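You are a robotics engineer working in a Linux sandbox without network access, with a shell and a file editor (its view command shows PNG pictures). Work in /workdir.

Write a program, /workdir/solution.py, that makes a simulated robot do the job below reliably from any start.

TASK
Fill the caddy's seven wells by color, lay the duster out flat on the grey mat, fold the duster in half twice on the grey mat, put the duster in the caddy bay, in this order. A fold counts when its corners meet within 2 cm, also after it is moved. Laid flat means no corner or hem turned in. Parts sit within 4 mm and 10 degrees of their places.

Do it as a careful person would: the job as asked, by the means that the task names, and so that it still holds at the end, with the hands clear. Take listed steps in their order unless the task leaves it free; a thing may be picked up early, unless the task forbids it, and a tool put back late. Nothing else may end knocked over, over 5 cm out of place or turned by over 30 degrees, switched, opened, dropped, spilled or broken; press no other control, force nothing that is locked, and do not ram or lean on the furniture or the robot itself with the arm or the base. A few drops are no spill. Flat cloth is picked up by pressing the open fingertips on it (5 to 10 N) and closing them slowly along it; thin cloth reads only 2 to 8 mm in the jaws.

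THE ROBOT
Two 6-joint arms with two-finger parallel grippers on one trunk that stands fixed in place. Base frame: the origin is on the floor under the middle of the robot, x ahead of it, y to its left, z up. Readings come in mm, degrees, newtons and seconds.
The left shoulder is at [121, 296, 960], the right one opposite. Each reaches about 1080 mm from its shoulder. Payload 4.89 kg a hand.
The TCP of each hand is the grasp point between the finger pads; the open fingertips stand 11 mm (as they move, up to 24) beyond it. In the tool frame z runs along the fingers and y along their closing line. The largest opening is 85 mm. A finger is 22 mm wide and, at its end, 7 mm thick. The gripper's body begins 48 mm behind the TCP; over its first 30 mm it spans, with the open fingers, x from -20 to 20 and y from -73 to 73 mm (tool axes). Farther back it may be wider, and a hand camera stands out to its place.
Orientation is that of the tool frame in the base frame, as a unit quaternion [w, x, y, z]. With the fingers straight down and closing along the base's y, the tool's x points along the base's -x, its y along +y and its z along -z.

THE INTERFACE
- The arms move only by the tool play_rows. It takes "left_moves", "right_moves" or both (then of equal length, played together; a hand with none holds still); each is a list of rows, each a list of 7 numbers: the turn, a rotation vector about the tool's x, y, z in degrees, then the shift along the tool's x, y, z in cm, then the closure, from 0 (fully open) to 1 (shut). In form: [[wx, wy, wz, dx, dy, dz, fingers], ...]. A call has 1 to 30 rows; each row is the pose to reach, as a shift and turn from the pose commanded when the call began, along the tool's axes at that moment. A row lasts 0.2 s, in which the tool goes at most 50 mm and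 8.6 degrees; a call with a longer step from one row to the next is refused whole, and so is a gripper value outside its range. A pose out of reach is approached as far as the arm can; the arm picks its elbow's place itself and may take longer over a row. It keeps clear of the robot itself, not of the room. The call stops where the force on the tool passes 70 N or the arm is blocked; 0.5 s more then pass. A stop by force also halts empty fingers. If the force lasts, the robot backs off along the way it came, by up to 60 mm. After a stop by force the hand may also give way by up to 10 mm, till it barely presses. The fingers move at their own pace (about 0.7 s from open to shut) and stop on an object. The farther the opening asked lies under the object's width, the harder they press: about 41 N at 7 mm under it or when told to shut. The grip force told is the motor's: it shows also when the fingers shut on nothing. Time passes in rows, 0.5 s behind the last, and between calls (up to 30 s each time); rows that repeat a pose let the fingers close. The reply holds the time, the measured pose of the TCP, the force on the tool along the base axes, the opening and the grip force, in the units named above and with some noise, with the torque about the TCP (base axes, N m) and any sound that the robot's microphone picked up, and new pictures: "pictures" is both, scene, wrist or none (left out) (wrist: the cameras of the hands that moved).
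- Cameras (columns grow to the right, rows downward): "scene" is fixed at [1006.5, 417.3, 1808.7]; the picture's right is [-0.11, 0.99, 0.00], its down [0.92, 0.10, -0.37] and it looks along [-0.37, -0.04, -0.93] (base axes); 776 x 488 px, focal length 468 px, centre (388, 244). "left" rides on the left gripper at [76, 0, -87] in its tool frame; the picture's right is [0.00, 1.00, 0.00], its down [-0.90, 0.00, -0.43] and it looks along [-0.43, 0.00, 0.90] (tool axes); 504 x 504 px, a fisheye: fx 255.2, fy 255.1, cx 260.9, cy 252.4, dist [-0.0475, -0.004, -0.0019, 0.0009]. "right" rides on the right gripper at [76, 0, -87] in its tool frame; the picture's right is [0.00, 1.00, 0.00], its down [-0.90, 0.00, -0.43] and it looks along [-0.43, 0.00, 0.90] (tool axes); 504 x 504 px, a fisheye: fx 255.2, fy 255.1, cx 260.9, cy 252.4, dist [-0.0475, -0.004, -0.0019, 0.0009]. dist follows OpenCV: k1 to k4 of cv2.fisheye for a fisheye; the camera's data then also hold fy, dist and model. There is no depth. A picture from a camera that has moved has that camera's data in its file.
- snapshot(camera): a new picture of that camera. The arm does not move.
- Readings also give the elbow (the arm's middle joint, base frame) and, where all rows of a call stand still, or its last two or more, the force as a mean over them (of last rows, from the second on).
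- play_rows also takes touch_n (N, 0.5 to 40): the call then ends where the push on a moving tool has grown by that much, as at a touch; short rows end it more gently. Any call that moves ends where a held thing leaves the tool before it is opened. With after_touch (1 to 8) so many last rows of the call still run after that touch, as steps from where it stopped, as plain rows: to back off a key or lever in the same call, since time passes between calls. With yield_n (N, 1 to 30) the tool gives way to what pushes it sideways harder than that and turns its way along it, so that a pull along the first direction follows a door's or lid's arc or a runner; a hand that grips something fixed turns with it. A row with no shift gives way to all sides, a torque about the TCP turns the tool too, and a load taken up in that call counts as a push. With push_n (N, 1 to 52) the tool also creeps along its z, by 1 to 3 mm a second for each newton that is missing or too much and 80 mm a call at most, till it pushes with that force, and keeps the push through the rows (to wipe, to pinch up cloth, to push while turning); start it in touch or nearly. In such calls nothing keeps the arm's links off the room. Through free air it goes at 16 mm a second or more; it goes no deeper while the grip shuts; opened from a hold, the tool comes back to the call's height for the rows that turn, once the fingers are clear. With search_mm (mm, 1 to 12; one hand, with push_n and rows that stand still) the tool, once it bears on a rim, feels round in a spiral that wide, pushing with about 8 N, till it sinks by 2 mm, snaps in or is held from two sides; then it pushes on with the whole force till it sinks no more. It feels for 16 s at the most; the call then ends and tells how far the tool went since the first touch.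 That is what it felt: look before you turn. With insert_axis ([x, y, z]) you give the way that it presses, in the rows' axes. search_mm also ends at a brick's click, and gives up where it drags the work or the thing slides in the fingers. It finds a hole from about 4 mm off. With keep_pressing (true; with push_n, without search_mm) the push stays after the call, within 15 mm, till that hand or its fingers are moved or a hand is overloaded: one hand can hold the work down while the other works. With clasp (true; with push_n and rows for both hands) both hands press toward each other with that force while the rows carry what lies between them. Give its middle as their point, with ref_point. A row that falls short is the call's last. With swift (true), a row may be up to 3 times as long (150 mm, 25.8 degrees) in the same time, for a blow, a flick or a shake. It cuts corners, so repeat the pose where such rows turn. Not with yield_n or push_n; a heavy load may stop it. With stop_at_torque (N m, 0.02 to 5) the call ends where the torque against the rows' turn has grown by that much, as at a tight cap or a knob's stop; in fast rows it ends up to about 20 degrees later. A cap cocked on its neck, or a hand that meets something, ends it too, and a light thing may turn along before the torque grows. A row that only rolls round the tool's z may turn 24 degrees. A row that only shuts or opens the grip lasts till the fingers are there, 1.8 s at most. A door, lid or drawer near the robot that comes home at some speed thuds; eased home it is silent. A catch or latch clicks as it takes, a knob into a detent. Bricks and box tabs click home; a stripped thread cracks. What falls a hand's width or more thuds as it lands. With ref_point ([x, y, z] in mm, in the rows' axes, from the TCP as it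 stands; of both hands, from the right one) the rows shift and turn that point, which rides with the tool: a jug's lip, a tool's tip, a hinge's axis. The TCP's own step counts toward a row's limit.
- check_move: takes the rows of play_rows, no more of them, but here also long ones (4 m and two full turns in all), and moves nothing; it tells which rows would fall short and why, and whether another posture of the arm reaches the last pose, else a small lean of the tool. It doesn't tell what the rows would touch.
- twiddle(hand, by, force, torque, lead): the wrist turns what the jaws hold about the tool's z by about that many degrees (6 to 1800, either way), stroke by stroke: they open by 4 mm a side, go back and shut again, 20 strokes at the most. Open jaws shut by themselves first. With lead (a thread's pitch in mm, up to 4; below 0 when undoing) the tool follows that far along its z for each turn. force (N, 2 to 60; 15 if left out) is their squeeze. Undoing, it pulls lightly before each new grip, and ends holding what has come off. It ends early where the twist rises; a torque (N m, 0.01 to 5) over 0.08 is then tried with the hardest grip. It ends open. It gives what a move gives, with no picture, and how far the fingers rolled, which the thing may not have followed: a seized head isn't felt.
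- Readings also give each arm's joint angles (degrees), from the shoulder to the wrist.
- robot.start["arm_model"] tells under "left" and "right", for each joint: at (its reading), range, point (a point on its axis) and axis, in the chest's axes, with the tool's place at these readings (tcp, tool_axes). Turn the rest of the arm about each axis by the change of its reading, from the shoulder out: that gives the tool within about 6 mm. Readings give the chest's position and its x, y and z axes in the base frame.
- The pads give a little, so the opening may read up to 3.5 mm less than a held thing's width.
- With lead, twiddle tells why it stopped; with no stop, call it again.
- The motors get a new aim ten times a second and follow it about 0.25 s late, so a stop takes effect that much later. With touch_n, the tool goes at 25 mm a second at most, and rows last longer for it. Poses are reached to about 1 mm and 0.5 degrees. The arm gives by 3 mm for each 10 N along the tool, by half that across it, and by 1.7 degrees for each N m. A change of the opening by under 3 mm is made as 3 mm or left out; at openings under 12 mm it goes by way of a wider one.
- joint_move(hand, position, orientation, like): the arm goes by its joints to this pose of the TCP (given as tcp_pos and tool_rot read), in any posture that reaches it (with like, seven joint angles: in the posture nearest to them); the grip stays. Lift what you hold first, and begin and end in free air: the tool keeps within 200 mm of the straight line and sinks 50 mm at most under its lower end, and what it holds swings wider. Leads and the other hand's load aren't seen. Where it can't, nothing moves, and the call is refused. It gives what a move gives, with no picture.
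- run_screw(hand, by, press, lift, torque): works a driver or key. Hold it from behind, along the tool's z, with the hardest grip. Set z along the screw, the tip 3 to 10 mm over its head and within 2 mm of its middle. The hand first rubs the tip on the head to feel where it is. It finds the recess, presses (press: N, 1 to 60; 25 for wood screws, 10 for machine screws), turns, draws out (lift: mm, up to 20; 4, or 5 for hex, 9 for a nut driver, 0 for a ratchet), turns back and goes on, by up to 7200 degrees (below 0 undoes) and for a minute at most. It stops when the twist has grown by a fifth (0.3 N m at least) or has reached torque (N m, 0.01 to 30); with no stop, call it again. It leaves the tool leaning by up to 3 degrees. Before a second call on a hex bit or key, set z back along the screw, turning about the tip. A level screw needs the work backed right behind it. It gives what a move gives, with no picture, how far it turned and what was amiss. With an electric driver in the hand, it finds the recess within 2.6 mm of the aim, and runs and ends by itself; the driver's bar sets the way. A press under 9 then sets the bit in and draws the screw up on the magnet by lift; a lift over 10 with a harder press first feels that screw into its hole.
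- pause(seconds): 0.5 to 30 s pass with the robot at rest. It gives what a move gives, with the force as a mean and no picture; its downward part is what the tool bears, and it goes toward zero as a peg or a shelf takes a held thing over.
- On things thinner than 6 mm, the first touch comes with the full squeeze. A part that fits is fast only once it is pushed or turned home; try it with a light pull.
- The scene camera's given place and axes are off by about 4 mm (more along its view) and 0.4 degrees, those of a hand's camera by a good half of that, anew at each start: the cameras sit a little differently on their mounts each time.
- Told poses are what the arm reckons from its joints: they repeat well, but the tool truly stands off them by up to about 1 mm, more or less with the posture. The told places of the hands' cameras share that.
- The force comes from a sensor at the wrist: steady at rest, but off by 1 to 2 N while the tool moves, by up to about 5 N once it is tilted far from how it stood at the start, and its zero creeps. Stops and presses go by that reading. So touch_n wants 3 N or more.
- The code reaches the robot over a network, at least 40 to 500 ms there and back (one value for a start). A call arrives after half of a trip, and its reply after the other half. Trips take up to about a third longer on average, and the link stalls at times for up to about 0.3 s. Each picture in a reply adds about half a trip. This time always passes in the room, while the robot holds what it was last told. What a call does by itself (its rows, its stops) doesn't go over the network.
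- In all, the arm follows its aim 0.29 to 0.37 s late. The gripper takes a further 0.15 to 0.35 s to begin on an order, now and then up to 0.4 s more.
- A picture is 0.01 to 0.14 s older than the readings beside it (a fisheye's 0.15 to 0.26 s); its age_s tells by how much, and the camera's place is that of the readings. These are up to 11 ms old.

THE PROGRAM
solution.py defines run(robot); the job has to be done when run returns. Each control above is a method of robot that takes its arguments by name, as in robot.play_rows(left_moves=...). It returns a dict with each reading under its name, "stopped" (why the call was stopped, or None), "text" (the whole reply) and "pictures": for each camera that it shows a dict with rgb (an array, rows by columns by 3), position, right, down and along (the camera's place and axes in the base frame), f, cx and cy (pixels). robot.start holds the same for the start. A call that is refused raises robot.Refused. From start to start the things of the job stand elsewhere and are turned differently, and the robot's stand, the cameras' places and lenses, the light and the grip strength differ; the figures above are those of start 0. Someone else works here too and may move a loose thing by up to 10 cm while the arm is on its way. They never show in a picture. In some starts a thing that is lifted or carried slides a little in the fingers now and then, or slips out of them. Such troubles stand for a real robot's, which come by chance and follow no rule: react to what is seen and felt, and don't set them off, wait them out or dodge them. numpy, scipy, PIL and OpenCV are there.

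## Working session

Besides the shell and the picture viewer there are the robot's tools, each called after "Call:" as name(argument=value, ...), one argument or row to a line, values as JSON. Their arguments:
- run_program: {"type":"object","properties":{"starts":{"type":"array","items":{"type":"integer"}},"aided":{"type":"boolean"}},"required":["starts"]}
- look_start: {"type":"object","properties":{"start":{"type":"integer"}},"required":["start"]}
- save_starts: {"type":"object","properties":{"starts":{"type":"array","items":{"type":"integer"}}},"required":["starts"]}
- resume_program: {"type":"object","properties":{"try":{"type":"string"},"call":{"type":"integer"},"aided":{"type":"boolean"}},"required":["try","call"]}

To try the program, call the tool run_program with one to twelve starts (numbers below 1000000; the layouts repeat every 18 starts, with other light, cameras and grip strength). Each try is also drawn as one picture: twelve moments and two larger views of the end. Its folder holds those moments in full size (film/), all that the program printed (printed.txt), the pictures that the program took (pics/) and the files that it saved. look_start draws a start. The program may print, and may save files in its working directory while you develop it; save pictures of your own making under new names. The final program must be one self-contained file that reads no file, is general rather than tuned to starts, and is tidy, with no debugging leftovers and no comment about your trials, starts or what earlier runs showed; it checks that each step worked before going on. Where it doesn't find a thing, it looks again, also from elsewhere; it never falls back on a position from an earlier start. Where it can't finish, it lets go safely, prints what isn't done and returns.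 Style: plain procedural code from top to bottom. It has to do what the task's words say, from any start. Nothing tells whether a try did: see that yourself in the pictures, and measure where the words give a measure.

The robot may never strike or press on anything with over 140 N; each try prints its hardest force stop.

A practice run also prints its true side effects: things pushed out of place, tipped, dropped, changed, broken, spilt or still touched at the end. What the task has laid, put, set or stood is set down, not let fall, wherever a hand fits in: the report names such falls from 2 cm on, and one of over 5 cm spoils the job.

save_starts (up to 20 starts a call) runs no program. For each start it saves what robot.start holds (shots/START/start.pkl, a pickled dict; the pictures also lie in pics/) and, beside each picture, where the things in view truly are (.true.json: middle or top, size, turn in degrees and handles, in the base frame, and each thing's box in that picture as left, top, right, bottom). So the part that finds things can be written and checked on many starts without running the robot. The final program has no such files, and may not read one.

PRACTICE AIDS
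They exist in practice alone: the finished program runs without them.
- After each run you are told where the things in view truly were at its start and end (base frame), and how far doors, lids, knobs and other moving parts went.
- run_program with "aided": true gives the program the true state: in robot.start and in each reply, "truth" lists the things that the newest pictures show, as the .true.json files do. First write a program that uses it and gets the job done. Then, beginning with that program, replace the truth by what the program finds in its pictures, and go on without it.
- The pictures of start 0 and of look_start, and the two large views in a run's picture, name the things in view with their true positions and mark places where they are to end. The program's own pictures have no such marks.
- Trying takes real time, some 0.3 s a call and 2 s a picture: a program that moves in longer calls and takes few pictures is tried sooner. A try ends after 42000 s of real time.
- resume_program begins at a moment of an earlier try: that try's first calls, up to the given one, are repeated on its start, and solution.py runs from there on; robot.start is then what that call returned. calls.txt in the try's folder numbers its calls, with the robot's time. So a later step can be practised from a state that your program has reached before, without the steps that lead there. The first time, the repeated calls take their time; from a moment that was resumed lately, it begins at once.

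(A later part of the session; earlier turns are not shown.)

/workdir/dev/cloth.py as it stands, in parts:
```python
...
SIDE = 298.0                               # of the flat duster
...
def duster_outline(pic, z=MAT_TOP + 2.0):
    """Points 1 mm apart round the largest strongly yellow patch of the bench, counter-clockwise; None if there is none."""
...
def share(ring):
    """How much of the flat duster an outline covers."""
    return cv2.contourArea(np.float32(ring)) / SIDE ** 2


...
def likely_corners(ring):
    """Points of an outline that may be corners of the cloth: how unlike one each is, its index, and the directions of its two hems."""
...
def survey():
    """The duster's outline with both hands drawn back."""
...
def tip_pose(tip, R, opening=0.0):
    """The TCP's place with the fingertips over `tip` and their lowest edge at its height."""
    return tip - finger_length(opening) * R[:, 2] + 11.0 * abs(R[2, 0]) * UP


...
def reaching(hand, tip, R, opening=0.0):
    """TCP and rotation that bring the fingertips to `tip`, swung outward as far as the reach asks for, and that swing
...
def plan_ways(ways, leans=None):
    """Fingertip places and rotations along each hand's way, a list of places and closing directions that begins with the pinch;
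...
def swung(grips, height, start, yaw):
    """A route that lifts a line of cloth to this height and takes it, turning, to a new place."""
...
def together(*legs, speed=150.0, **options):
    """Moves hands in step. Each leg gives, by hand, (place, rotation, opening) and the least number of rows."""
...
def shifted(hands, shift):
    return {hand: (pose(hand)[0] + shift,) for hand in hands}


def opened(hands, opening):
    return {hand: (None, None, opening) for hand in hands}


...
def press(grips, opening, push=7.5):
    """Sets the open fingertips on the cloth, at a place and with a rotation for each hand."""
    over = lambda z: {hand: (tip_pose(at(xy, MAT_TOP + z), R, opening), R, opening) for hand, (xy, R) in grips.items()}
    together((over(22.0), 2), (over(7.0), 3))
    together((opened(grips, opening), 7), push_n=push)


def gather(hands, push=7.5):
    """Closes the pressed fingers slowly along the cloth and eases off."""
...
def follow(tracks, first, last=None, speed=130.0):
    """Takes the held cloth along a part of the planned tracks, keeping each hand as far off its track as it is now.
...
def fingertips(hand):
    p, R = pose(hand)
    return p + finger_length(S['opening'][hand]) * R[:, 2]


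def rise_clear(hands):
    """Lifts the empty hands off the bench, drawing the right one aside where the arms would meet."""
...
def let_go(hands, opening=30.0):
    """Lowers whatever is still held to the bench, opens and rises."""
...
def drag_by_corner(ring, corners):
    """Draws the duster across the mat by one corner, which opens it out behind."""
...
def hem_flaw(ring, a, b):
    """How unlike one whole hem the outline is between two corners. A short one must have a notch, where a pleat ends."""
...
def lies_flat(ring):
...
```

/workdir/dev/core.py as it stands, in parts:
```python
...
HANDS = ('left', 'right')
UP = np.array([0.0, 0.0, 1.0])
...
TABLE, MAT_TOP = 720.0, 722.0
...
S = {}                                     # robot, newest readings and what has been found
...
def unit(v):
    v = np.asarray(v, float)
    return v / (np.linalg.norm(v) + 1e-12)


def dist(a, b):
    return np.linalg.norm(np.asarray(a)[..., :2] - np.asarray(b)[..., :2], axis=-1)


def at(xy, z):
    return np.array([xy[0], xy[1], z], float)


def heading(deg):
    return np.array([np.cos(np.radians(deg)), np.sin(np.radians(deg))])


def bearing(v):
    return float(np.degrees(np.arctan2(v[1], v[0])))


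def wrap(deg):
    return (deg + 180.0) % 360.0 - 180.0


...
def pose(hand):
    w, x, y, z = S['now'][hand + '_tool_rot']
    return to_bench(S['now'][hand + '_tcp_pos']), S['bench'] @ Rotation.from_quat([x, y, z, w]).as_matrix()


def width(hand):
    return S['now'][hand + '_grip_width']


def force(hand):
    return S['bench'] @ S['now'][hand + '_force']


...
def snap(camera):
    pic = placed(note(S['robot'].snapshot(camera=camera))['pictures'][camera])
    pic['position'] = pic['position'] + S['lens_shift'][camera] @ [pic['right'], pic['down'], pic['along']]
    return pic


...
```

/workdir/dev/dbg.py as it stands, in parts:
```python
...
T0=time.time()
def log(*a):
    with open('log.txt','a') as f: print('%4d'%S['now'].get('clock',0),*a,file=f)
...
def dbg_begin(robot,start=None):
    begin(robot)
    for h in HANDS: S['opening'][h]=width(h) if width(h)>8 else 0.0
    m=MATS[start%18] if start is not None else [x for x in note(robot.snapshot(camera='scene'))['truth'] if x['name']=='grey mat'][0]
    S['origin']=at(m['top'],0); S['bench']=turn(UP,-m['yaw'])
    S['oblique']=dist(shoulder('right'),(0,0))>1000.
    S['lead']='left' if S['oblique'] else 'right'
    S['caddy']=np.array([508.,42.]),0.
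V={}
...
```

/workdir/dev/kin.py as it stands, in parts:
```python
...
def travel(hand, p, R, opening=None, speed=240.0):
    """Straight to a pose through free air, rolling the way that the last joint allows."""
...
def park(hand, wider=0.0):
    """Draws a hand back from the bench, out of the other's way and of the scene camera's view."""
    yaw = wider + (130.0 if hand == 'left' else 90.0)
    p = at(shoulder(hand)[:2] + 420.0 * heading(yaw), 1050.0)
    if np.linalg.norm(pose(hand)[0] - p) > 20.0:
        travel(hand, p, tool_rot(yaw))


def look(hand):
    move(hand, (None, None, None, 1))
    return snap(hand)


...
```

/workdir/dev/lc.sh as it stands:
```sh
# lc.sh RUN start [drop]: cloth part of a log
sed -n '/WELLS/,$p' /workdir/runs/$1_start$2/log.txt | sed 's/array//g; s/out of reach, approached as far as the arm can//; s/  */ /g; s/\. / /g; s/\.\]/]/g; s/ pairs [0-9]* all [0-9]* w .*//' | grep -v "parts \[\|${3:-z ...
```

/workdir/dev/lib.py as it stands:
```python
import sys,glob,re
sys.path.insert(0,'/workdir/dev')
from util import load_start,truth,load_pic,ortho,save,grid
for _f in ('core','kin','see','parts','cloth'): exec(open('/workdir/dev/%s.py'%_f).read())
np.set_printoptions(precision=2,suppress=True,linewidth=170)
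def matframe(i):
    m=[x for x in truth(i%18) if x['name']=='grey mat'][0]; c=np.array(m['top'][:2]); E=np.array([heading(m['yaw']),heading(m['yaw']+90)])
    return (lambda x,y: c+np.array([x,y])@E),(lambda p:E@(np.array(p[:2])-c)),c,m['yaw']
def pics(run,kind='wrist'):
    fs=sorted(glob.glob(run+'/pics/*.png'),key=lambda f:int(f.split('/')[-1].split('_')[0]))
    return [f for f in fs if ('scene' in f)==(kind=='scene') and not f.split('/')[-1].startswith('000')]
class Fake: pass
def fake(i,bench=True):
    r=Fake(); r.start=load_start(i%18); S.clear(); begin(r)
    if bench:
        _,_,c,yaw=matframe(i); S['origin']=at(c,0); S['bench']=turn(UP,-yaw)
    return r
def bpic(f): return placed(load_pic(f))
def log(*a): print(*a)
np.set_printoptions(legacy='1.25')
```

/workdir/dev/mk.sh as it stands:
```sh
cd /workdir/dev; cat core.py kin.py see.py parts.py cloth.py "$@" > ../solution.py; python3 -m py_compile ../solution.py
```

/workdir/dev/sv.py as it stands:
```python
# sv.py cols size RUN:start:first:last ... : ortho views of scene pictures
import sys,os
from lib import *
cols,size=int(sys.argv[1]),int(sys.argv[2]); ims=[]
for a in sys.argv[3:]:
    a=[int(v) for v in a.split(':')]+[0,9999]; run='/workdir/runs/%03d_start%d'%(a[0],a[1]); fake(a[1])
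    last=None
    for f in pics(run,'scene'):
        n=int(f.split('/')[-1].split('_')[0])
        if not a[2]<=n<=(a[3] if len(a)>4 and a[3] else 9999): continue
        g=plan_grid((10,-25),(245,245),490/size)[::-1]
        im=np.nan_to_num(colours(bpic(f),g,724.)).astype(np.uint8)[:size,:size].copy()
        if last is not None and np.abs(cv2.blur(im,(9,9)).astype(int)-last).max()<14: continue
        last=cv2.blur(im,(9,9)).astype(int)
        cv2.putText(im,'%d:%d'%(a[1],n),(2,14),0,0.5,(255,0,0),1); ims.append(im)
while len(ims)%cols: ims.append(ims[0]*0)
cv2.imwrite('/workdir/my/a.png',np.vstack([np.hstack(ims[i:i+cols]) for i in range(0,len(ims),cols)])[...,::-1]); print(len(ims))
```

View /workdir/my/a.png

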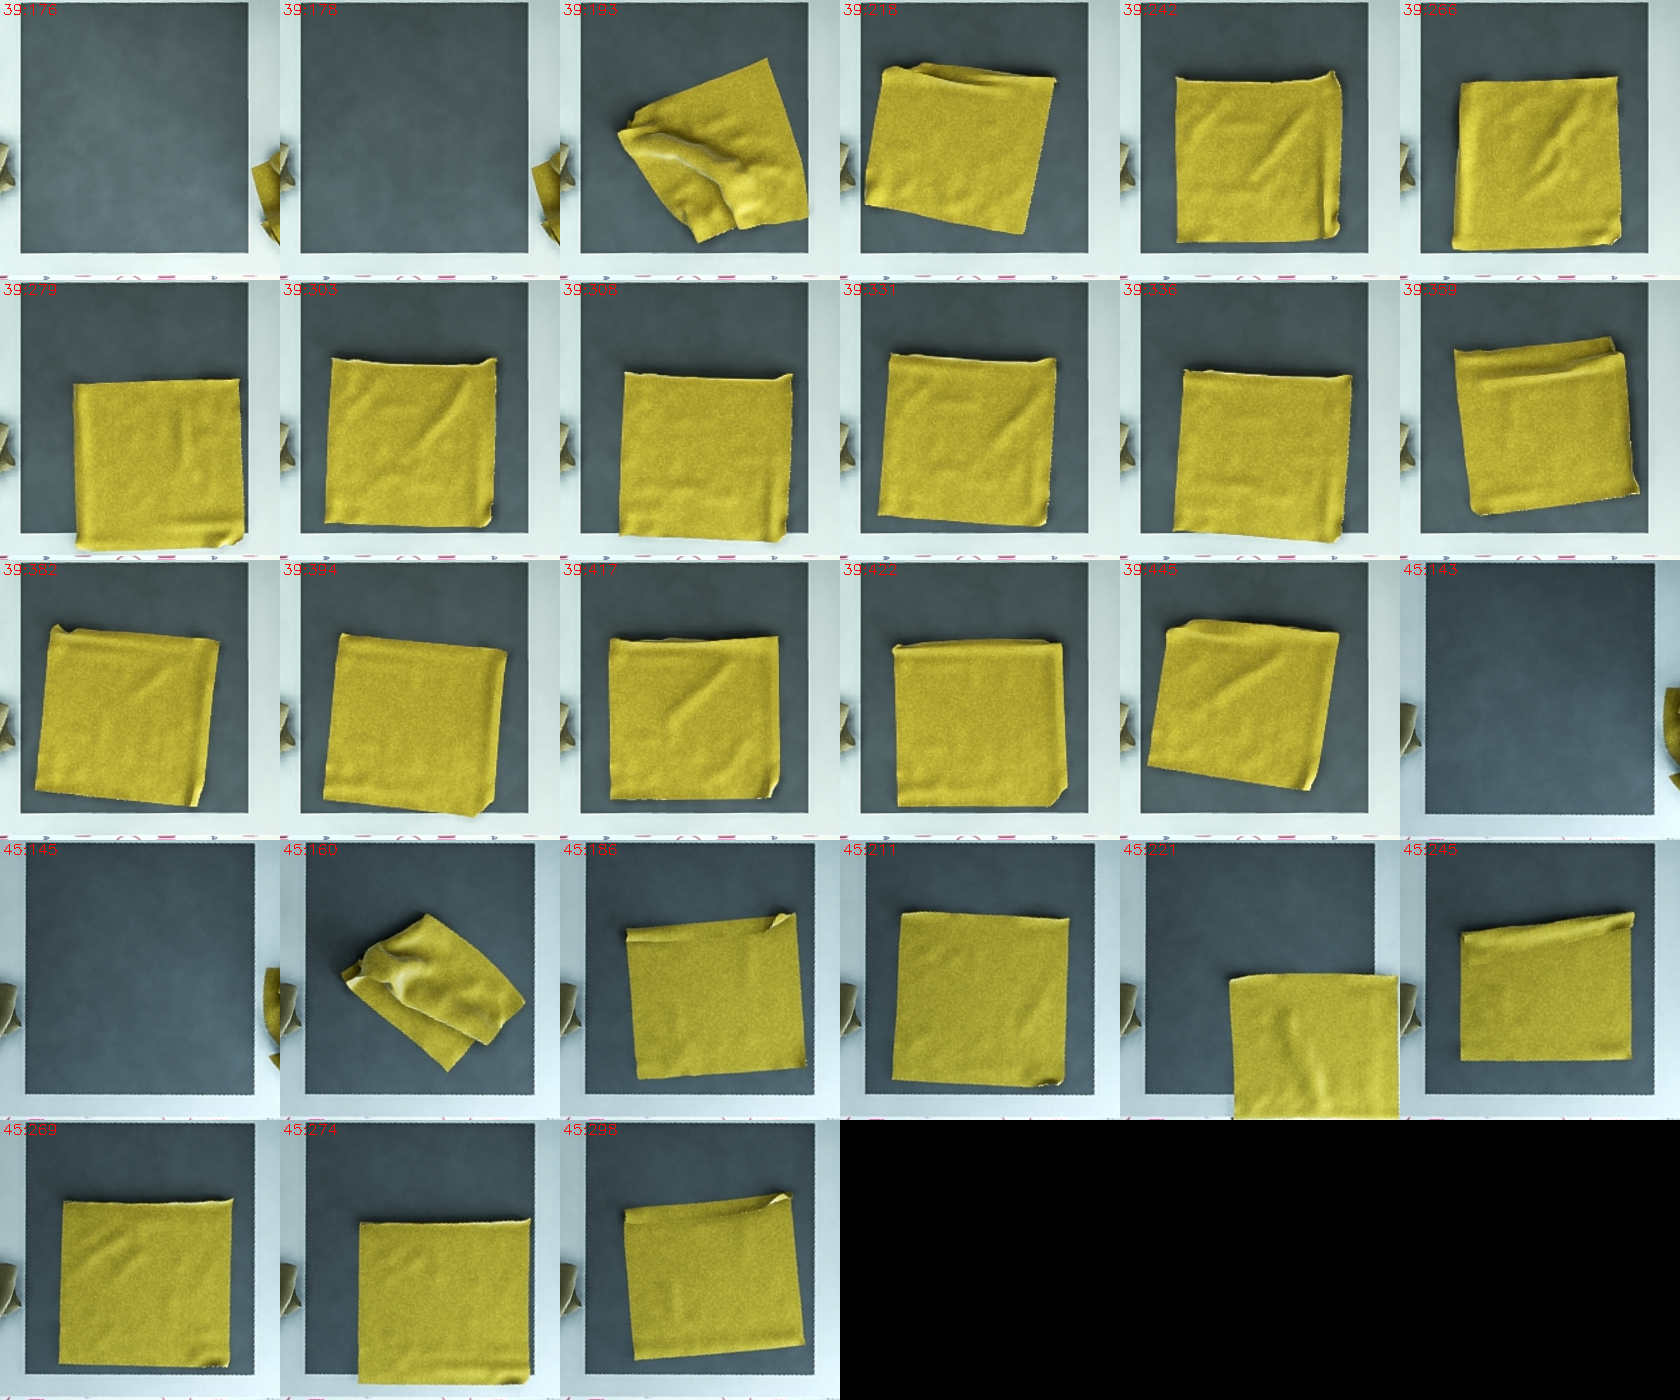

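```bash
cd /workdir/dev; cp cloth.py old_cloth_4.txt; cat > e8.py <<'E'

import os,re
def bar_ways(grips, route):
    ways = {}
    for hand, sign in zip(HANDS, (-0.5, 0.5)):
        xy, closing, askew = grips[hand]
        ways[hand] = [(at(xy, MAT_TOP), closing)]
        ways[hand] += [(at(middle + sign * length * heading(yaw), MAT_TOP + z), yaw + askew) for middle, z, yaw, length in route]
    return ways

def plan_lay(ring, a, b):
    yaw, centre = (-80.0, np.array([14.0, -20.0])) if S['oblique'] else (0.0, np.array([0.0, -35.0]))
    ahead = heading(yaw - 90.0 if S['oblique'] else yaw + 90.0)
    AL,IN,ANG,SPAN,BACK=V['geo']
    end = centre + (SIDE / 2 - BACK) * ahead
    ends = [(ring[a[1]], a[2], heading(bearing(a[2]) + 90.0)), (ring[b[1]], b[3], heading(bearing(b[3]) - 90.0))]
    ends.sort(key=lambda e: e[0] @ heading(yaw))
    grips={}
    for hand,(corner,along,inward) in zip(HANDS,ends):
        closing=bearing(np.cos(np.radians(ANG))*inward-np.sin(np.radians(ANG))*along)
        grips[hand]=corner+AL*along+IN*inward, closing, wrap(closing-bearing(along if hand=='left' else -along))
    route = swung(grips, 300.0, end - 305.0 * ahead, yaw)
    route += [(end - back * ahead, z, route[-1][2], SPAN) for back, z in ((305.0, 300.0), (275.0, 245.0), (80.0, 80.0), (-8.0, 28.0), (0.0, 8.0))]
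    return plan_ways(bar_ways(grips, route)), {hand: (e[0], unit(e[1] + e[2])) for hand, e in zip(HANDS, ends)}, ahead

def pinch_corners(tracks, corners):
    grips = {}
    for hand, (corner, inward) in corners.items():
        xy, R = tracks[hand][0][0][:2], reaching(hand, *tracks[hand][0])[1]
        travel(hand, tip_pose(at(xy, MAT_TOP + 70.0), R), R, 85.0)
        ring = duster_outline(look(hand))
        near = [] if ring is None else ring[dist(ring, corner) < 28.0]
        if len(near) < 20:
            return False
        seen = near[np.argmin(near @ inward)]
        grips[hand] = xy + seen - corner, R
    press(grips, V['W'] if len(grips)>1 else 45.)
    return gather(list(grips))

def lay_by_hem(ring, corners):
    pairs = sorted(((hem_flaw(ring, a, b), a, b) for a, b in itertools.permutations(corners, 2)), key=lambda pair: pair[0])
    for flaw, a, b in pairs:
        tracks, held, ahead = plan_lay(ring, a, b) if flaw < 13.0 else (None, None, None)
        log('pair',round(flaw,1),ring[a[1]].round(),ring[b[1]].round(),bool(tracks))
        if tracks:
            if pinch_corners(tracks, held) and follow(tracks, 1, 6):
                together(({hand: reaching(hand, *track[6])[:2] for hand, track in tracks.items()}, 8), touch_n=7.0)
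                log('  taut', dist(fingertips('left'), fingertips('right')).round(), force('left'), force('right'), width('left'), width('right'))
                if follow(tracks, 7):
                    snap('left'); snap('right')
                    together((opened(HANDS,0.),6),push_n=5.)
                    middle = (fingertips('left') + fingertips('right'))[:2] / 2
                    W=V['W']+10
                    out={h: V['out'][0]*ahead+V['out'][1]*unit(fingertips(h)[:2]-middle) for h in HANDS}
                    together(({h:(pose(h)[0]+at(out[h]*W/2,0),None,W) for h in HANDS},10),({},2),push_n=5.)
                    log('  spread',force('left'),force('right'),S['now']['stopped'])
                    together((shifted(HANDS,10*UP),3))
                    snap('left'); snap('right')
                    rise_clear(HANDS)
                    for hand in HANDS: park(hand, 35.0 * (S['oblique'] and hand == 'left'))
                    return True
            let_go(HANDS, 45.0)
            return True
    return False

def run(robot):
    dbg_begin(robot)
    m=re.search(r'start(\d+)',os.getcwd()); n=int(m.group(1)) if m else int(time.time()*1000)
    k=n//18%3
    V.update([dict(geo=(16,30,0,262,50),W=40.,out=(1,0)),dict(geo=(23,23,45,226,35),W=40.,out=(.71,.71)),dict(geo=(30,13,90,200,13),W=40.,out=(0,1))][k])
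    log('WELLS variant',k,os.getcwd())
    lays=0
    for attempt in range(5):
        ring=survey()
        if lies_flat(ring) or lays==2: break
        corners=likely_corners(ring)
        if share(ring) < 0.42 or not lay_by_hem(ring, corners): drag_by_corner(ring, corners)
        else: lays+=1
    log('END',time.time()-T0)
E
sh mk.sh dbg.py e8.py
```

```text
(no output)
```

Call:
run_program(
  starts=[54,57,63,59,72,75,81,77,90,93,99,95],
  aided=true,
)

```text
start 54: the program ran to its end; ended at 142 s after 60 calls; force stops 0; side effects: none; picture: runs/097_start54/film.png
truly, at the start (base frame, mm): paint pot middle [902.0, 544.0, 746.0], turned -174.0 degrees; paint pot middle [1018.0, 430.0, 746.0], turned 88.0 degrees; paint pot middle [834.0, 450.0, 746.0], turned -53.0 degrees; wax stick middle [976.0, 555.0, 745.0], turned -111.0 degrees; wax stick middle [899.0, 426.0, 745.0], turned 79.0 degrees; wax stick middle [957.0, 597.0, 745.0], turned 116.0 degrees; wax stick middle [907.0, 341.0, 745.0], turned 9.0 degrees; duster middle [750.0, 270.0, 736.0], its own corners [[678.0, 295.0, 721.0], [650.0, 208.0, 721.0], [849.0, 327.0, 722.0], [785.0, 398.0, 722.0]], 35% lying open; grey mat top [582.0, 547.0, 722.0], turned -45.0 degrees; caddy bay top [862.0, 108.0, 726.0], turned -45.0 degrees; work shorts middle [310.0, 776.0, 746.0], its own corners (two of the hem, then the upper outer ends) [[384.0, 811.0, 721.0], [265.0, 680.0, 721.0], [314.0, 787.0, 741.0], [342.0, 773.0, 748.0]], the middle of its top edge [389.0, 798.0, 744.0], 21% lying open
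truly, at the end (base frame, mm): paint pot middle [902.0, 544.0, 746.0], turned -174.0 degrees; paint pot middle [1018.0, 430.0, 746.0], turned 88.0 degrees; paint pot middle [834.0, 450.0, 746.0], turned -53.0 degrees; wax stick middle [976.0, 555.0, 745.0], turned -111.0 degrees; wax stick middle [899.0, 426.0, 745.0], turned 79.0 degrees; wax stick middle [957.0, 597.0, 745.0], turned 116.0 degrees; wax stick middle [907.0, 341.0, 745.0], turned 9.0 degrees; duster middle [577.0, 531.0, 724.0], its own corners [[434.0, 452.0, 736.0], [588.0, 695.0, 729.0], [773.0, 582.0, 729.0], [609.0, 339.0, 723.0]], 83% lying open; grey mat top [582.0, 547.0, 722.0], turned -45.0 degrees; caddy bay top [862.0, 108.0, 726.0], turned -45.0 degrees; folded work shorts middle [71.0, 1007.0, 744.0], turned -44.0 degrees; folded work shorts middle [63.0, 1006.0, 728.0], turned -46.0 degrees; work shorts middle [310.0, 776.0, 746.0], its own corners (two of the hem, then the upper outer ends) [[384.0, 811.0, 721.0], [265.0, 680.0, 721.0], [314.0, 787.0, 741.0], [342.0, 773.0, 748.0]], the middle of its top edge [389.0, 798.0, 744.0], 21% lying open

start 57: the program ran to its end; ended at 165 s after 67 calls; force stops 0; side effects: none; picture: runs/097_start57/film.png
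truly, at the start (base frame, mm): paint pot middle [931.0, -249.0, 746.0], turned -151.0 degrees; paint pot middle [926.0, -325.0, 746.0], turned 73.0 degrees; paint pot middle [1018.0, -252.0, 746.0], turned 13.0 degrees; wax stick middle [869.0, -263.0, 745.0], turned -116.0 degrees; wax stick middle [827.0, -264.0, 745.0], turned -18.0 degrees; wax stick middle [1026.0, -364.0, 745.0], turned 45.0 degrees; wax stick middle [830.0, -346.0, 745.0], turned -105.0 degrees; duster middle [654.0, -272.0, 735.0], its own corners [[638.0, -208.0, 721.0], [557.0, -256.0, 721.0], [773.0, -309.0, 721.0], [727.0, -180.0, 722.0]], 32% lying open; grey mat top [798.0, 25.0, 722.0], turned -90.0 degrees; caddy bay top [686.0, -483.0, 726.0], turned -90.0 degrees; touch-up caddy middle [748.0, -483.0, 738.0], turned -90.0 degrees
truly, at the end (base frame, mm): paint pot middle [931.0, -249.0, 746.0], turned -151.0 degrees; paint pot middle [926.0, -325.0, 746.0], turned 73.0 degrees; paint pot middle [1018.0, -252.0, 746.0], turned 13.0 degrees; wax stick middle [869.0, -263.0, 745.0], turned -116.0 degrees; wax stick middle [827.0, -264.0, 745.0], turned -18.0 degrees; wax stick middle [1026.0, -364.0, 745.0], turned 45.0 degrees; wax stick middle [830.0, -346.0, 745.0], turned -105.0 degrees; duster middle [767.0, 30.0, 723.0], its own corners [[853.0, -120.0, 723.0], [622.0, -113.0, 723.0], [632.0, 185.0, 729.0], [864.0, 171.0, 724.0]], 89% lying open; grey mat top [798.0, 25.0, 722.0], turned -90.0 degrees; caddy bay top [686.0, -483.0, 726.0], turned -90.0 degrees; touch-up caddy middle [748.0, -483.0, 738.0], turned -90.0 degrees

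start 63: the program ran to its end; ended at 157 s after 67 calls; force stops 0; side effects: none; picture: runs/097_start63/film.png
truly, at the start (base frame, mm): paint pot middle [837.0, -380.0, 746.0], turned 84.0 degrees; paint pot middle [1025.0, -562.0, 746.0], turned 155.0 degrees; paint pot middle [904.0, -407.0, 746.0], turned 91.0 degrees; wax stick middle [984.0, -450.0, 745.0], turned -4.0 degrees; wax stick middle [886.0, -360.0, 745.0], turned -100.0 degrees; wax stick middle [1026.0, -389.0, 745.0], turned -118.0 degrees; wax stick middle [878.0, -458.0, 745.0], turned -95.0 degrees; duster middle [693.0, -421.0, 735.0], its own corners [[646.0, -349.0, 721.0], [598.0, -427.0, 720.0], [822.0, -448.0, 721.0], [801.0, -345.0, 722.0]], 34% lying open; grey mat top [798.0, -125.0, 722.0], turned -90.0 degrees; caddy bay top [686.0, -633.0, 726.0], turned -90.0 degrees; touch-up caddy middle [748.0, -633.0, 738.0], turned -90.0 degrees; work shorts middle [768.0, 230.0, 746.0], its own corners (two of the hem, then the upper outer ends) [[845.0, 202.0, 721.0], [668.0, 194.0, 721.0], [779.0, 234.0, 741.0], [789.0, 205.0, 748.0]], the middle of its top edge [840.0, 189.0, 744.0], 21% lying open
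truly, at the end (base frame, mm): paint pot middle [837.0, -380.0, 746.0], turned 84.0 degrees; paint pot middle [1025.0, -562.0, 746.0], turned 155.0 degrees; paint pot middle [904.0, -407.0, 746.0], turned 91.0 degrees; wax stick middle [984.0, -450.0, 745.0], turned -4.0 degrees; wax stick middle [886.0, -360.0, 745.0], turned -100.0 degrees; wax stick middle [1026.0, -389.0, 745.0], turned -118.0 degrees; wax stick middle [878.0, -458.0, 745.0], turned -95.0 degrees; duster middle [766.0, -128.0, 723.0], its own corners [[628.0, 23.0, 723.0], [620.0, -272.0, 723.0], [857.0, -272.0, 731.0], [862.0, 21.0, 724.0]], 90% lying open; grey mat top [798.0, -125.0, 722.0], turned -90.0 degrees; caddy bay top [686.0, -633.0, 726.0], turned -90.0 degrees

start 59: the program ran to its end; ended at 165 s after 71 calls; force stops 0; side effects: none; picture: runs/097_start59/film.png
truly, at the start (base frame, mm): paint pot middle [936.0, 420.0, 746.0], turned 73.0 degrees; paint pot middle [863.0, 345.0, 746.0], turned -86.0 degrees; paint pot middle [847.0, 467.0, 746.0], turned -79.0 degrees; wax stick middle [1041.0, 483.0, 745.0], turned 9.0 degrees; wax stick middle [928.0, 497.0, 745.0], turned 20.0 degrees; wax stick middle [898.0, 585.0, 745.0], turned -138.0 degrees; wax stick middle [793.0, 375.0, 745.0], turned -44.0 degrees; duster middle [707.0, 240.0, 736.0], its own corners [[630.0, 251.0, 721.0], [630.0, 160.0, 721.0], [795.0, 314.0, 721.0], [693.0, 366.0, 722.0]], 36% lying open; grey mat top [582.0, 547.0, 722.0], turned -45.0 degrees; caddy bay top [862.0, 108.0, 726.0], turned -45.0 degrees; work shorts middle [310.0, 776.0, 746.0], its own corners (two of the hem, then the upper outer ends) [[384.0, 811.0, 721.0], [265.0, 680.0, 721.0], [314.0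, 787.0, 741.0], [342.0, 773.0, 748.0]], the middle of its top edge [389.0, 798.0, 744.0], 21% lying open
truly, at the end (base frame, mm): paint pot middle [936.0, 420.0, 746.0], turned 73.0 degrees; paint pot middle [863.0, 345.0, 746.0], turned -86.0 degrees; paint pot middle [847.0, 467.0, 746.0], turned -79.0 degrees; wax stick middle [1041.0, 483.0, 745.0], turned 9.0 degrees; wax stick middle [928.0, 497.0, 745.0], turned 20.0 degrees; wax stick middle [898.0, 585.0, 745.0], turned -138.0 degrees; wax stick middle [793.0, 375.0, 745.0], turned -44.0 degrees; duster middle [570.0, 521.0, 723.0], its own corners [[407.0, 460.0, 733.0], [599.0, 321.0, 723.0], [770.0, 559.0, 723.0], [578.0, 696.0, 725.0]], 90% lying open; grey mat top [582.0, 547.0, 722.0], turned -45.0 degrees; caddy bay top [862.0, 108.0, 726.0], turned -45.0 degrees; folded work shorts middle [71.0, 1007.0, 744.0], turned -44.0 degrees; folded work shorts middle [63.0, 1006.0, 728.0], turned -46.0 degrees; work shorts middle [310.0, 776.0, 746.0], its own corners (two of the hem, then the upper outer ends) [[384.0, 811.0, 721.0], [265.0, 680.0, 721.0], [314.0, 787.0, 741.0], [342.0, 773.0, 748.0]], the middle of its top edge [389.0, 798.0, 744.0], 21% lying open

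start 72: the program ran to its end; ended at 128 s after 59 calls; force stops 0; side effects: none; picture: runs/097_start72/film.png
truly, at the start (base frame, mm): paint pot middle [902.0, 544.0, 746.0], turned -174.0 degrees; paint pot middle [1018.0, 430.0, 746.0], turned 88.0 degrees; paint pot middle [834.0, 450.0, 746.0], turned -53.0 degrees; wax stick middle [976.0, 555.0, 745.0], turned -111.0 degrees; wax stick middle [899.0, 426.0, 745.0], turned 79.0 degrees; wax stick middle [957.0, 597.0, 745.0], turned 116.0 degrees; wax stick middle [907.0, 341.0, 745.0], turned 9.0 degrees; duster middle [750.0, 270.0, 736.0], its own corners [[678.0, 295.0, 721.0], [650.0, 208.0, 721.0], [849.0, 327.0, 722.0], [785.0, 398.0, 722.0]], 35% lying open; grey mat top [582.0, 547.0, 722.0], turned -45.0 degrees; caddy bay top [862.0, 108.0, 726.0], turned -45.0 degrees; work shorts middle [310.0, 776.0, 746.0], its own corners (two of the hem, then the upper outer ends) [[384.0, 811.0, 721.0], [265.0, 680.0, 721.0], [314.0, 787.0, 741.0], [342.0, 773.0, 748.0]], the middle of its top edge [389.0, 798.0, 744.0], 21% lying open
truly, at the end (base frame, mm): paint pot middle [902.0, 544.0, 746.0], turned -174.0 degrees; paint pot middle [1018.0, 430.0, 746.0], turned 88.0 degrees; paint pot middle [834.0, 450.0, 746.0], turned -53.0 degrees; wax stick middle [976.0, 555.0, 745.0], turned -111.0 degrees; wax stick middle [899.0, 426.0, 745.0], turned 79.0 degrees; wax stick middle [957.0, 597.0, 745.0], turned 116.0 degrees; wax stick middle [907.0, 341.0, 745.0], turned 9.0 degrees; duster middle [539.0, 539.0, 725.0], its own corners [[533.0, 339.0, 727.0], [426.0, 473.0, 733.0], [571.0, 673.0, 735.0], [732.0, 551.0, 735.0]], 78% lying open; grey mat top [582.0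, 547.0, 722.0], turned -45.0 degrees; caddy bay top [862.0, 108.0, 726.0], turned -45.0 degrees; folded work shorts middle [71.0, 1007.0, 744.0], turned -44.0 degrees; folded work shorts middle [63.0, 1006.0, 728.0], turned -46.0 degrees; work shorts middle [310.0, 776.0, 746.0], its own corners (two of the hem, then the upper outer ends) [[384.0, 811.0, 721.0], [265.0, 680.0, 721.0], [314.0, 787.0, 741.0], [342.0, 773.0, 748.0]], the middle of its top edge [389.0, 798.0, 744.0], 21% lying open

start 75: the program ran to its end; ended at 145 s after 58 calls; force stops 0; side effects: none; picture: runs/097_start75/film.png
truly, at the start (base frame, mm): paint pot middle [931.0, -249.0, 746.0], turned -151.0 degrees; paint pot middle [926.0, -325.0, 746.0], turned 73.0 degrees; paint pot middle [1018.0, -252.0, 746.0], turned 13.0 degrees; wax stick middle [869.0, -263.0, 745.0], turned -116.0 degrees; wax stick middle [827.0, -264.0, 745.0], turned -18.0 degrees; wax stick middle [1026.0, -364.0, 745.0], turned 45.0 degrees; wax stick middle [830.0, -346.0, 745.0], turned -105.0 degrees; duster middle [654.0, -272.0, 735.0], its own corners [[638.0, -208.0, 721.0], [557.0, -256.0, 721.0], [773.0, -309.0, 721.0], [727.0, -180.0, 722.0]], 32% lying open; grey mat top [798.0, 25.0, 722.0], turned -90.0 degrees; caddy bay top [686.0, -483.0, 726.0], turned -90.0 degrees; touch-up caddy middle [748.0, -483.0, 738.0], turned -90.0 degrees; work shorts middle [768.0, 380.0, 746.0], its own corners (two of the hem, then the upper outer ends) [[845.0, 352.0, 721.0], [668.0, 344.0, 721.0], [779.0, 384.0, 741.0], [789.0, 355.0, 748.0]], the middle of its top edge [840.0, 339.0, 744.0], 21% lying open
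truly, at the end (base frame, mm): paint pot middle [931.0, -249.0, 746.0], turned -151.0 degrees; paint pot middle [926.0, -325.0, 746.0], turned 73.0 degrees; paint pot middle [1018.0, -252.0, 746.0], turned 13.0 degrees; wax stick middle [869.0, -263.0, 745.0], turned -116.0 degrees; wax stick middle [827.0, -264.0, 745.0], turned -18.0 degrees; wax stick middle [1026.0, -364.0, 745.0], turned 45.0 degrees; wax stick middle [830.0, -346.0, 745.0], turned -105.0 degrees; duster middle [783.0, 29.0, 726.0], its own corners [[865.0, 167.0, 725.0], [874.0, -110.0, 757.0], [627.0, -101.0, 723.0], [655.0, 155.0, 723.0]], 77% lying open; grey mat top [798.0, 25.0, 722.0], turned -90.0 degrees; caddy bay top [686.0, -483.0, 726.0], turned -90.0 degrees; touch-up caddy middle [748.0, -483.0, 738.0], turned -90.0 degrees

start 81: the program ran to its end; ended at 143 s after 67 calls; force stops 0; side effects: none; picture: runs/097_start81/film.png
truly, at the start (base frame, mm): paint pot middle [837.0, -380.0, 746.0], turned 84.0 degrees; paint pot middle [1025.0, -562.0, 746.0], turned 155.0 degrees; paint pot middle [904.0, -407.0, 746.0], turned 91.0 degrees; wax stick middle [984.0, -450.0, 745.0], turned -4.0 degrees; wax stick middle [886.0, -360.0, 745.0], turned -100.0 degrees; wax stick middle [1026.0, -389.0, 745.0], turned -118.0 degrees; wax stick middle [878.0, -458.0, 745.0], turned -95.0 degrees; duster middle [693.0, -421.0, 735.0], its own corners [[646.0, -349.0, 721.0], [598.0, -427.0, 720.0], [822.0, -448.0, 721.0], [801.0, -345.0, 722.0]], 34% lying open; grey mat top [798.0, -125.0, 722.0], turned -90.0 degrees; caddy bay top [686.0, -633.0, 726.0], turned -90.0 degrees
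truly, at the end (base frame, mm): paint pot middle [838.0, -381.0, 746.0], turned 85.0 degrees; paint pot middle [1025.0, -562.0, 746.0], turned 155.0 degrees; paint pot middle [904.0, -407.0, 746.0], turned 91.0 degrees; wax stick middle [984.0, -450.0, 745.0], turned -4.0 degrees; wax stick middle [886.0, -360.0, 745.0], turned -100.0 degrees; wax stick middle [1026.0, -389.0, 745.0], turned -118.0 degrees; wax stick middle [878.0, -458.0, 745.0], turned -95.0 degrees; duster middle [772.0, -129.0, 724.0], its own corners [[623.0, 13.0, 723.0], [642.0, -279.0, 723.0], [853.0, -261.0, 745.0], [864.0, 12.0, 742.0]], 86% lying open; grey mat top [798.0, -125.0, 722.0], turned -90.0 degrees; caddy bay top [686.0, -633.0, 726.0], turned -90.0 degrees

start 77: the program ran to its end; ended at 157 s after 69 calls; force stops 0; side effects: none; picture: runs/097_start77/film.png
truly, at the start (base frame, mm): paint pot middle [936.0, 420.0, 746.0], turned 73.0 degrees; paint pot middle [863.0, 345.0, 746.0], turned -86.0 degrees; paint pot middle [847.0, 467.0, 746.0], turned -79.0 degrees; wax stick middle [1041.0, 483.0, 745.0], turned 9.0 degrees; wax stick middle [928.0, 497.0, 745.0], turned 20.0 degrees; wax stick middle [898.0, 585.0, 745.0], turned -138.0 degrees; wax stick middle [793.0, 375.0, 745.0], turned -44.0 degrees; duster middle [707.0, 240.0, 736.0], its own corners [[630.0, 251.0, 721.0], [630.0, 160.0, 721.0], [795.0, 314.0, 721.0], [693.0, 366.0, 722.0]], 36% lying open; grey mat top [582.0, 547.0, 722.0], turned -45.0 degrees; caddy bay top [862.0, 108.0, 726.0], turned -45.0 degrees; work shorts middle [310.0, 776.0, 746.0], its own corners (two of the hem, then the upper outer ends) [[384.0, 811.0, 721.0], [265.0, 680.0, 721.0], [314.0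, 787.0, 741.0], [342.0, 773.0, 748.0]], the middle of its top edge [389.0, 798.0, 744.0], 21% lying open
truly, at the end (base frame, mm): paint pot middle [936.0, 420.0, 746.0], turned 73.0 degrees; paint pot middle [863.0, 345.0, 746.0], turned -86.0 degrees; paint pot middle [847.0, 467.0, 746.0], turned -79.0 degrees; wax stick middle [1041.0, 483.0, 745.0], turned 9.0 degrees; wax stick middle [928.0, 497.0, 745.0], turned 20.0 degrees; wax stick middle [898.0, 585.0, 745.0], turned -138.0 degrees; wax stick middle [793.0, 375.0, 745.0], turned -44.0 degrees; duster middle [566.0, 523.0, 724.0], its own corners [[419.0, 475.0, 750.0], [583.0, 327.0, 725.0], [771.0, 552.0, 727.0], [583.0, 691.0, 726.0]], 85% lying open; grey mat top [582.0, 547.0, 722.0], turned -45.0 degrees; caddy bay top [862.0, 108.0, 726.0], turned -45.0 degrees; folded work shorts middle [71.0, 1007.0, 744.0], turned -44.0 degrees; folded work shorts middle [63.0, 1006.0, 728.0], turned -46.0 degrees; work shorts middle [310.0, 776.0, 746.0], its own corners (two of the hem, then the upper outer ends) [[384.0, 811.0, 721.0], [265.0, 680.0, 721.0], [314.0, 787.0, 741.0], [342.0, 773.0, 748.0]], the middle of its top edge [389.0, 798.0, 744.0], 21% lying open

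start 90: the program ran to its end; ended at 150 s after 67 calls; force stops 1, the hardest at 78 N; side effects: none; picture: runs/097_start90/film.png
truly, at the start (base frame, mm): paint pot middle [902.0, 544.0, 746.0], turned -174.0 degrees; paint pot middle [1018.0, 430.0, 746.0], turned 88.0 degrees; paint pot middle [834.0, 450.0, 746.0], turned -53.0 degrees; wax stick middle [976.0, 555.0, 745.0], turned -111.0 degrees; wax stick middle [899.0, 426.0, 745.0], turned 79.0 degrees; wax stick middle [957.0, 597.0, 745.0], turned 116.0 degrees; wax stick middle [907.0, 341.0, 745.0], turned 9.0 degrees; duster middle [750.0, 270.0, 736.0], its own corners [[678.0, 295.0, 721.0], [650.0, 208.0, 721.0], [849.0, 327.0, 722.0], [785.0, 398.0, 722.0]], 35% lying open; grey mat top [582.0, 547.0, 722.0], turned -45.0 degrees; caddy bay top [862.0, 108.0, 726.0], turned -45.0 degrees; work shorts middle [310.0, 776.0, 746.0], its own corners (two of the hem, then the upper outer ends) [[384.0, 811.0, 721.0], [265.0, 680.0, 721.0], [314.0, 787.0, 741.0], [342.0, 773.0, 748.0]], the middle of its top edge [389.0, 798.0, 744.0], 21% lying open
truly, at the end (base frame, mm): paint pot middle [902.0, 544.0, 746.0], turned -174.0 degrees; paint pot middle [1018.0, 430.0, 746.0], turned 88.0 degrees; paint pot middle [834.0, 450.0, 746.0], turned -53.0 degrees; wax stick middle [976.0, 555.0, 745.0], turned -111.0 degrees; wax stick middle [899.0, 426.0, 745.0], turned 79.0 degrees; wax stick middle [957.0, 597.0, 745.0], turned 116.0 degrees; wax stick middle [907.0, 341.0, 745.0], turned 9.0 degrees; duster middle [606.0, 471.0, 730.0], its own corners [[484.0, 520.0, 743.0], [702.0, 351.0, 721.0], [766.0, 546.0, 723.0], [493.0, 576.0, 724.0]], 59% lying open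; grey mat top [582.0, 547.0, 722.0], turned -45.0 degrees; caddy bay top [862.0, 108.0, 726.0], turned -45.0 degrees; touch-up caddy middle [906.0, 152.0, 738.0], turned -45.0 degrees

start 93: the program ran to its end; ended at 156 s after 67 calls; force stops 0; side effects: none; picture: runs/097_start93/film.png
truly, at the start (base frame, mm): paint pot middle [931.0, -249.0, 746.0], turned -151.0 degrees; paint pot middle [926.0, -325.0, 746.0], turned 73.0 degrees; paint pot middle [1018.0, -252.0, 746.0], turned 13.0 degrees; wax stick middle [869.0, -263.0, 745.0], turned -116.0 degrees; wax stick middle [827.0, -264.0, 745.0], turned -18.0 degrees; wax stick middle [1026.0, -364.0, 745.0], turned 45.0 degrees; wax stick middle [830.0, -346.0, 745.0], turned -105.0 degrees; duster middle [654.0, -272.0, 735.0], its own corners [[638.0, -208.0, 721.0], [557.0, -256.0, 721.0], [773.0, -309.0, 721.0], [727.0, -180.0, 722.0]], 32% lying open; grey mat top [798.0, 25.0, 722.0], turned -90.0 degrees; caddy bay top [686.0, -483.0, 726.0], turned -90.0 degrees; touch-up caddy middle [748.0, -483.0, 738.0], turned -90.0 degrees
truly, at the end (base frame, mm): paint pot middle [931.0, -249.0, 746.0], turned -151.0 degrees; paint pot middle [926.0, -325.0, 746.0], turned 73.0 degrees; paint pot middle [1018.0, -252.0, 746.0], turned 13.0 degrees; wax stick middle [869.0, -263.0, 745.0], turned -116.0 degrees; wax stick middle [827.0, -264.0, 745.0], turned -18.0 degrees; wax stick middle [1026.0, -364.0, 745.0], turned 45.0 degrees; wax stick middle [830.0, -346.0, 745.0], turned -105.0 degrees; duster middle [813.0, 35.0, 724.0], its own corners [[883.0, -106.0, 724.0], [655.0, -93.0, 723.0], [698.0, 200.0, 726.0], [883.0, 144.0, 723.0]], 83% lying open; grey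 mat top [798.0, 25.0, 722.0], turned -90.0 degrees; caddy bay top [686.0, -483.0, 726.0], turned -90.0 degrees; touch-up caddy middle [748.0, -483.0, 738.0], turned -90.0 degrees

start 99: the program ran to its end; ended at 145 s after 60 calls; force stops 0; side effects: none; picture: runs/097_start99/film.png
truly, at the start (base frame, mm): paint pot middle [837.0, -381.0, 746.0], turned 84.0 degrees; paint pot middle [1025.0, -562.0, 746.0], turned 155.0 degrees; paint pot middle [904.0, -408.0, 746.0], turned 91.0 degrees; wax stick middle [984.0, -450.0, 745.0], turned -4.0 degrees; wax stick middle [885.0, -361.0, 745.0], turned -100.0 degrees; wax stick middle [1026.0, -389.0, 745.0], turned -118.0 degrees; wax stick middle [877.0, -459.0, 745.0], turned -95.0 degrees; duster middle [692.0, -421.0, 735.0], its own corners [[646.0, -349.0, 721.0], [598.0, -427.0, 720.0], [822.0, -448.0, 721.0], [801.0, -346.0, 722.0]], 34% lying open; grey mat top [798.0, -125.0, 722.0], turned -90.0 degrees; caddy bay top [686.0, -633.0, 726.0], turned -90.0 degrees; work shorts middle [768.0, 229.0, 746.0], its own corners (two of the hem, then the upper outer ends) [[845.0, 202.0, 721.0], [668.0, 193.0, 721.0], [779.0, 234.0, 741.0], [789.0, 204.0, 748.0]], the middle of its top edge [840.0, 189.0, 744.0], 21% lying open
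truly, at the end (base frame, mm): paint pot middle [837.0, -381.0, 746.0], turned 84.0 degrees; paint pot middle [1025.0, -562.0, 746.0], turned 155.0 degrees; paint pot middle [904.0, -408.0, 746.0], turned 91.0 degrees; wax stick middle [984.0, -450.0, 745.0], turned -4.0 degrees; wax stick middle [885.0, -361.0, 745.0], turned -100.0 degrees; wax stick middle [1026.0, -389.0, 745.0], turned -118.0 degrees; wax stick middle [877.0, -459.0, 745.0], turned -95.0 degrees; duster middle [827.0, -125.0, 724.0], its own corners [[891.0, 16.0, 723.0], [901.0, -248.0, 723.0], [688.0, -264.0, 725.0], [696.0, 19.0, 730.0]], 79% lying open; grey mat top [798.0, -125.0, 722.0], turned -90.0 degrees; caddy bay top [686.0, -633.0, 726.0], turned -90.0 degrees

start 95: the program ran to its end; ended at 162 s after 66 calls; force stops 0; side effects: none; picture: runs/097_start95/film.png
truly, at the start (base frame, mm): paint pot middle [936.0, 420.0, 746.0], turned 73.0 degrees; paint pot middle [863.0, 345.0, 746.0], turned -86.0 degrees; paint pot middle [847.0, 467.0, 746.0], turned -79.0 degrees; wax stick middle [1041.0, 483.0, 745.0], turned 9.0 degrees; wax stick middle [928.0, 497.0, 745.0], turned 20.0 degrees; wax stick middle [898.0, 585.0, 745.0], turned -138.0 degrees; wax stick middle [793.0, 375.0, 745.0], turned -44.0 degrees; duster middle [707.0, 240.0, 736.0], its own corners [[630.0, 251.0, 721.0], [630.0, 160.0, 721.0], [795.0, 314.0, 721.0], [693.0, 366.0, 722.0]], 36% lying open; grey mat top [582.0, 547.0, 722.0], turned -45.0 degrees; caddy bay top [862.0, 108.0, 726.0], turned -45.0 degrees; work shorts middle [310.0, 776.0, 746.0], its own corners (two of the hem, then the upper outer ends) [[384.0, 811.0, 721.0], [265.0, 680.0, 721.0], [314.0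, 787.0, 741.0], [342.0, 773.0, 748.0]], the middle of its top edge [389.0, 798.0, 744.0], 21% lying open
truly, at the end (base frame, mm): paint pot middle [936.0, 420.0, 746.0], turned 73.0 degrees; paint pot middle [863.0, 345.0, 746.0], turned -86.0 degrees; paint pot middle [847.0, 467.0, 746.0], turned -79.0 degrees; wax stick middle [1041.0, 483.0, 745.0], turned 9.0 degrees; wax stick middle [928.0, 497.0, 745.0], turned 20.0 degrees; wax stick middle [898.0, 585.0, 745.0], turned -138.0 degrees; wax stick middle [793.0, 375.0, 745.0], turned -44.0 degrees; duster middle [588.0, 481.0, 728.0], its own corners [[430.0, 385.0, 723.0], [710.0, 319.0, 721.0], [702.0, 505.0, 723.0], [480.0, 628.0, 723.0]], 80% lying open; grey mat top [582.0, 547.0, 722.0], turned -45.0 degrees; caddy bay top [862.0, 108.0, 726.0], turned -45.0 degrees; work shorts middle [310.0, 776.0, 746.0], its own corners (two of the hem, then the upper outer ends) [[384.0, 811.0, 721.0], [265.0, 680.0, 721.0], [314.0, 787.0, 741.0], [342.0, 773.0, 748.0]], the middle of its top edge [389.0, 798.0, 744.0], 21% lying open
```

```bash
cd /workdir/dev; for s in 54 57 63 59 72 75 81 77 90 93 99 95; do head -1 ../runs/097_start$s/log.txt; done; sh lc.sh 097 57; sed -i 's/if not a\[2\]<=n/if not max(a[2],4)<=n/' sv.py; python3 sv.py 9 200 97:54 97:57 97:63 97:59 97:72 97:75 97:81 97:77 97:90 97:93 97:99 97:95
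```

```text
   0 WELLS variant 0 /workdir/runs/097_start54
   0 WELLS variant 0 /workdir/runs/097_start57
   0 WELLS variant 0 /workdir/runs/097_start63
   0 WELLS variant 0 /workdir/runs/097_start59
   0 WELLS variant 1 /workdir/runs/097_start72
   0 WELLS variant 1 /workdir/runs/097_start75
   0 WELLS variant 1 /workdir/runs/097_start81
   0 WELLS variant 1 /workdir/runs/097_start77
   0 WELLS variant 2 /workdir/runs/097_start90
   0 WELLS variant 2 /workdir/runs/097_start93
   0 WELLS variant 2 /workdir/runs/097_start99
   0 WELLS variant 2 /workdir/runs/097_start95
 0 WELLS variant 0 /workdir/runs/097_start57
 5 TRUE survey (233,-160,-1) (281,-241,-1) (334,-25,-1) (205,-71,0) top 48.0 open 0.32
 5 drag [203.52 -70.3 ] -73.08826902948981
 24 gathered [(8.0, 3.4)] 
 40 TRUE survey (2,-233,-1) (213,-109,0) (59,133,1) (-124,-10,1) top 38.0 open 0.77
 40 pair 2.2 [ 207 -108] [ 54 132] True
 64 gathered [(6.4, 3.4), (7.7, 2.7)] 
 74 taut 261.0 [0.9 0.3 0.1] [ 0.1 -0 -0.4] 1.5 2.3
 85 spread [ 0.6 -2.1 3.8] [-1.5 -2.8 5.1] None
 98 TRUE survey (152,-182,1) (143,105,1) (-146,79,9) (-142,-187,2) top 24.0 open 0.91
 98 flat? 0.887 [274 281 273 293] [1.5 5 5 8.5] 9.4
 98 pair 1.9 [-144 -184] [ 148 -179] True
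 131 gathered [(7.5, 2.7), (8.4, 2.3)] 
 140 taut 261.0 [ 0.8 -0.8 0.2] [-0.1 0 -0.5] 1.9 2.3
 151 spread [-0.3 -3.2 4.7] [-0.2 -1.8 3.4] None
 164 TRUE survey (145,55,1) (138,-176,1) (-160,-166,7) (-146,66,2) top 8.0 open 0.89
 164 END 460.15854048728943
54
```

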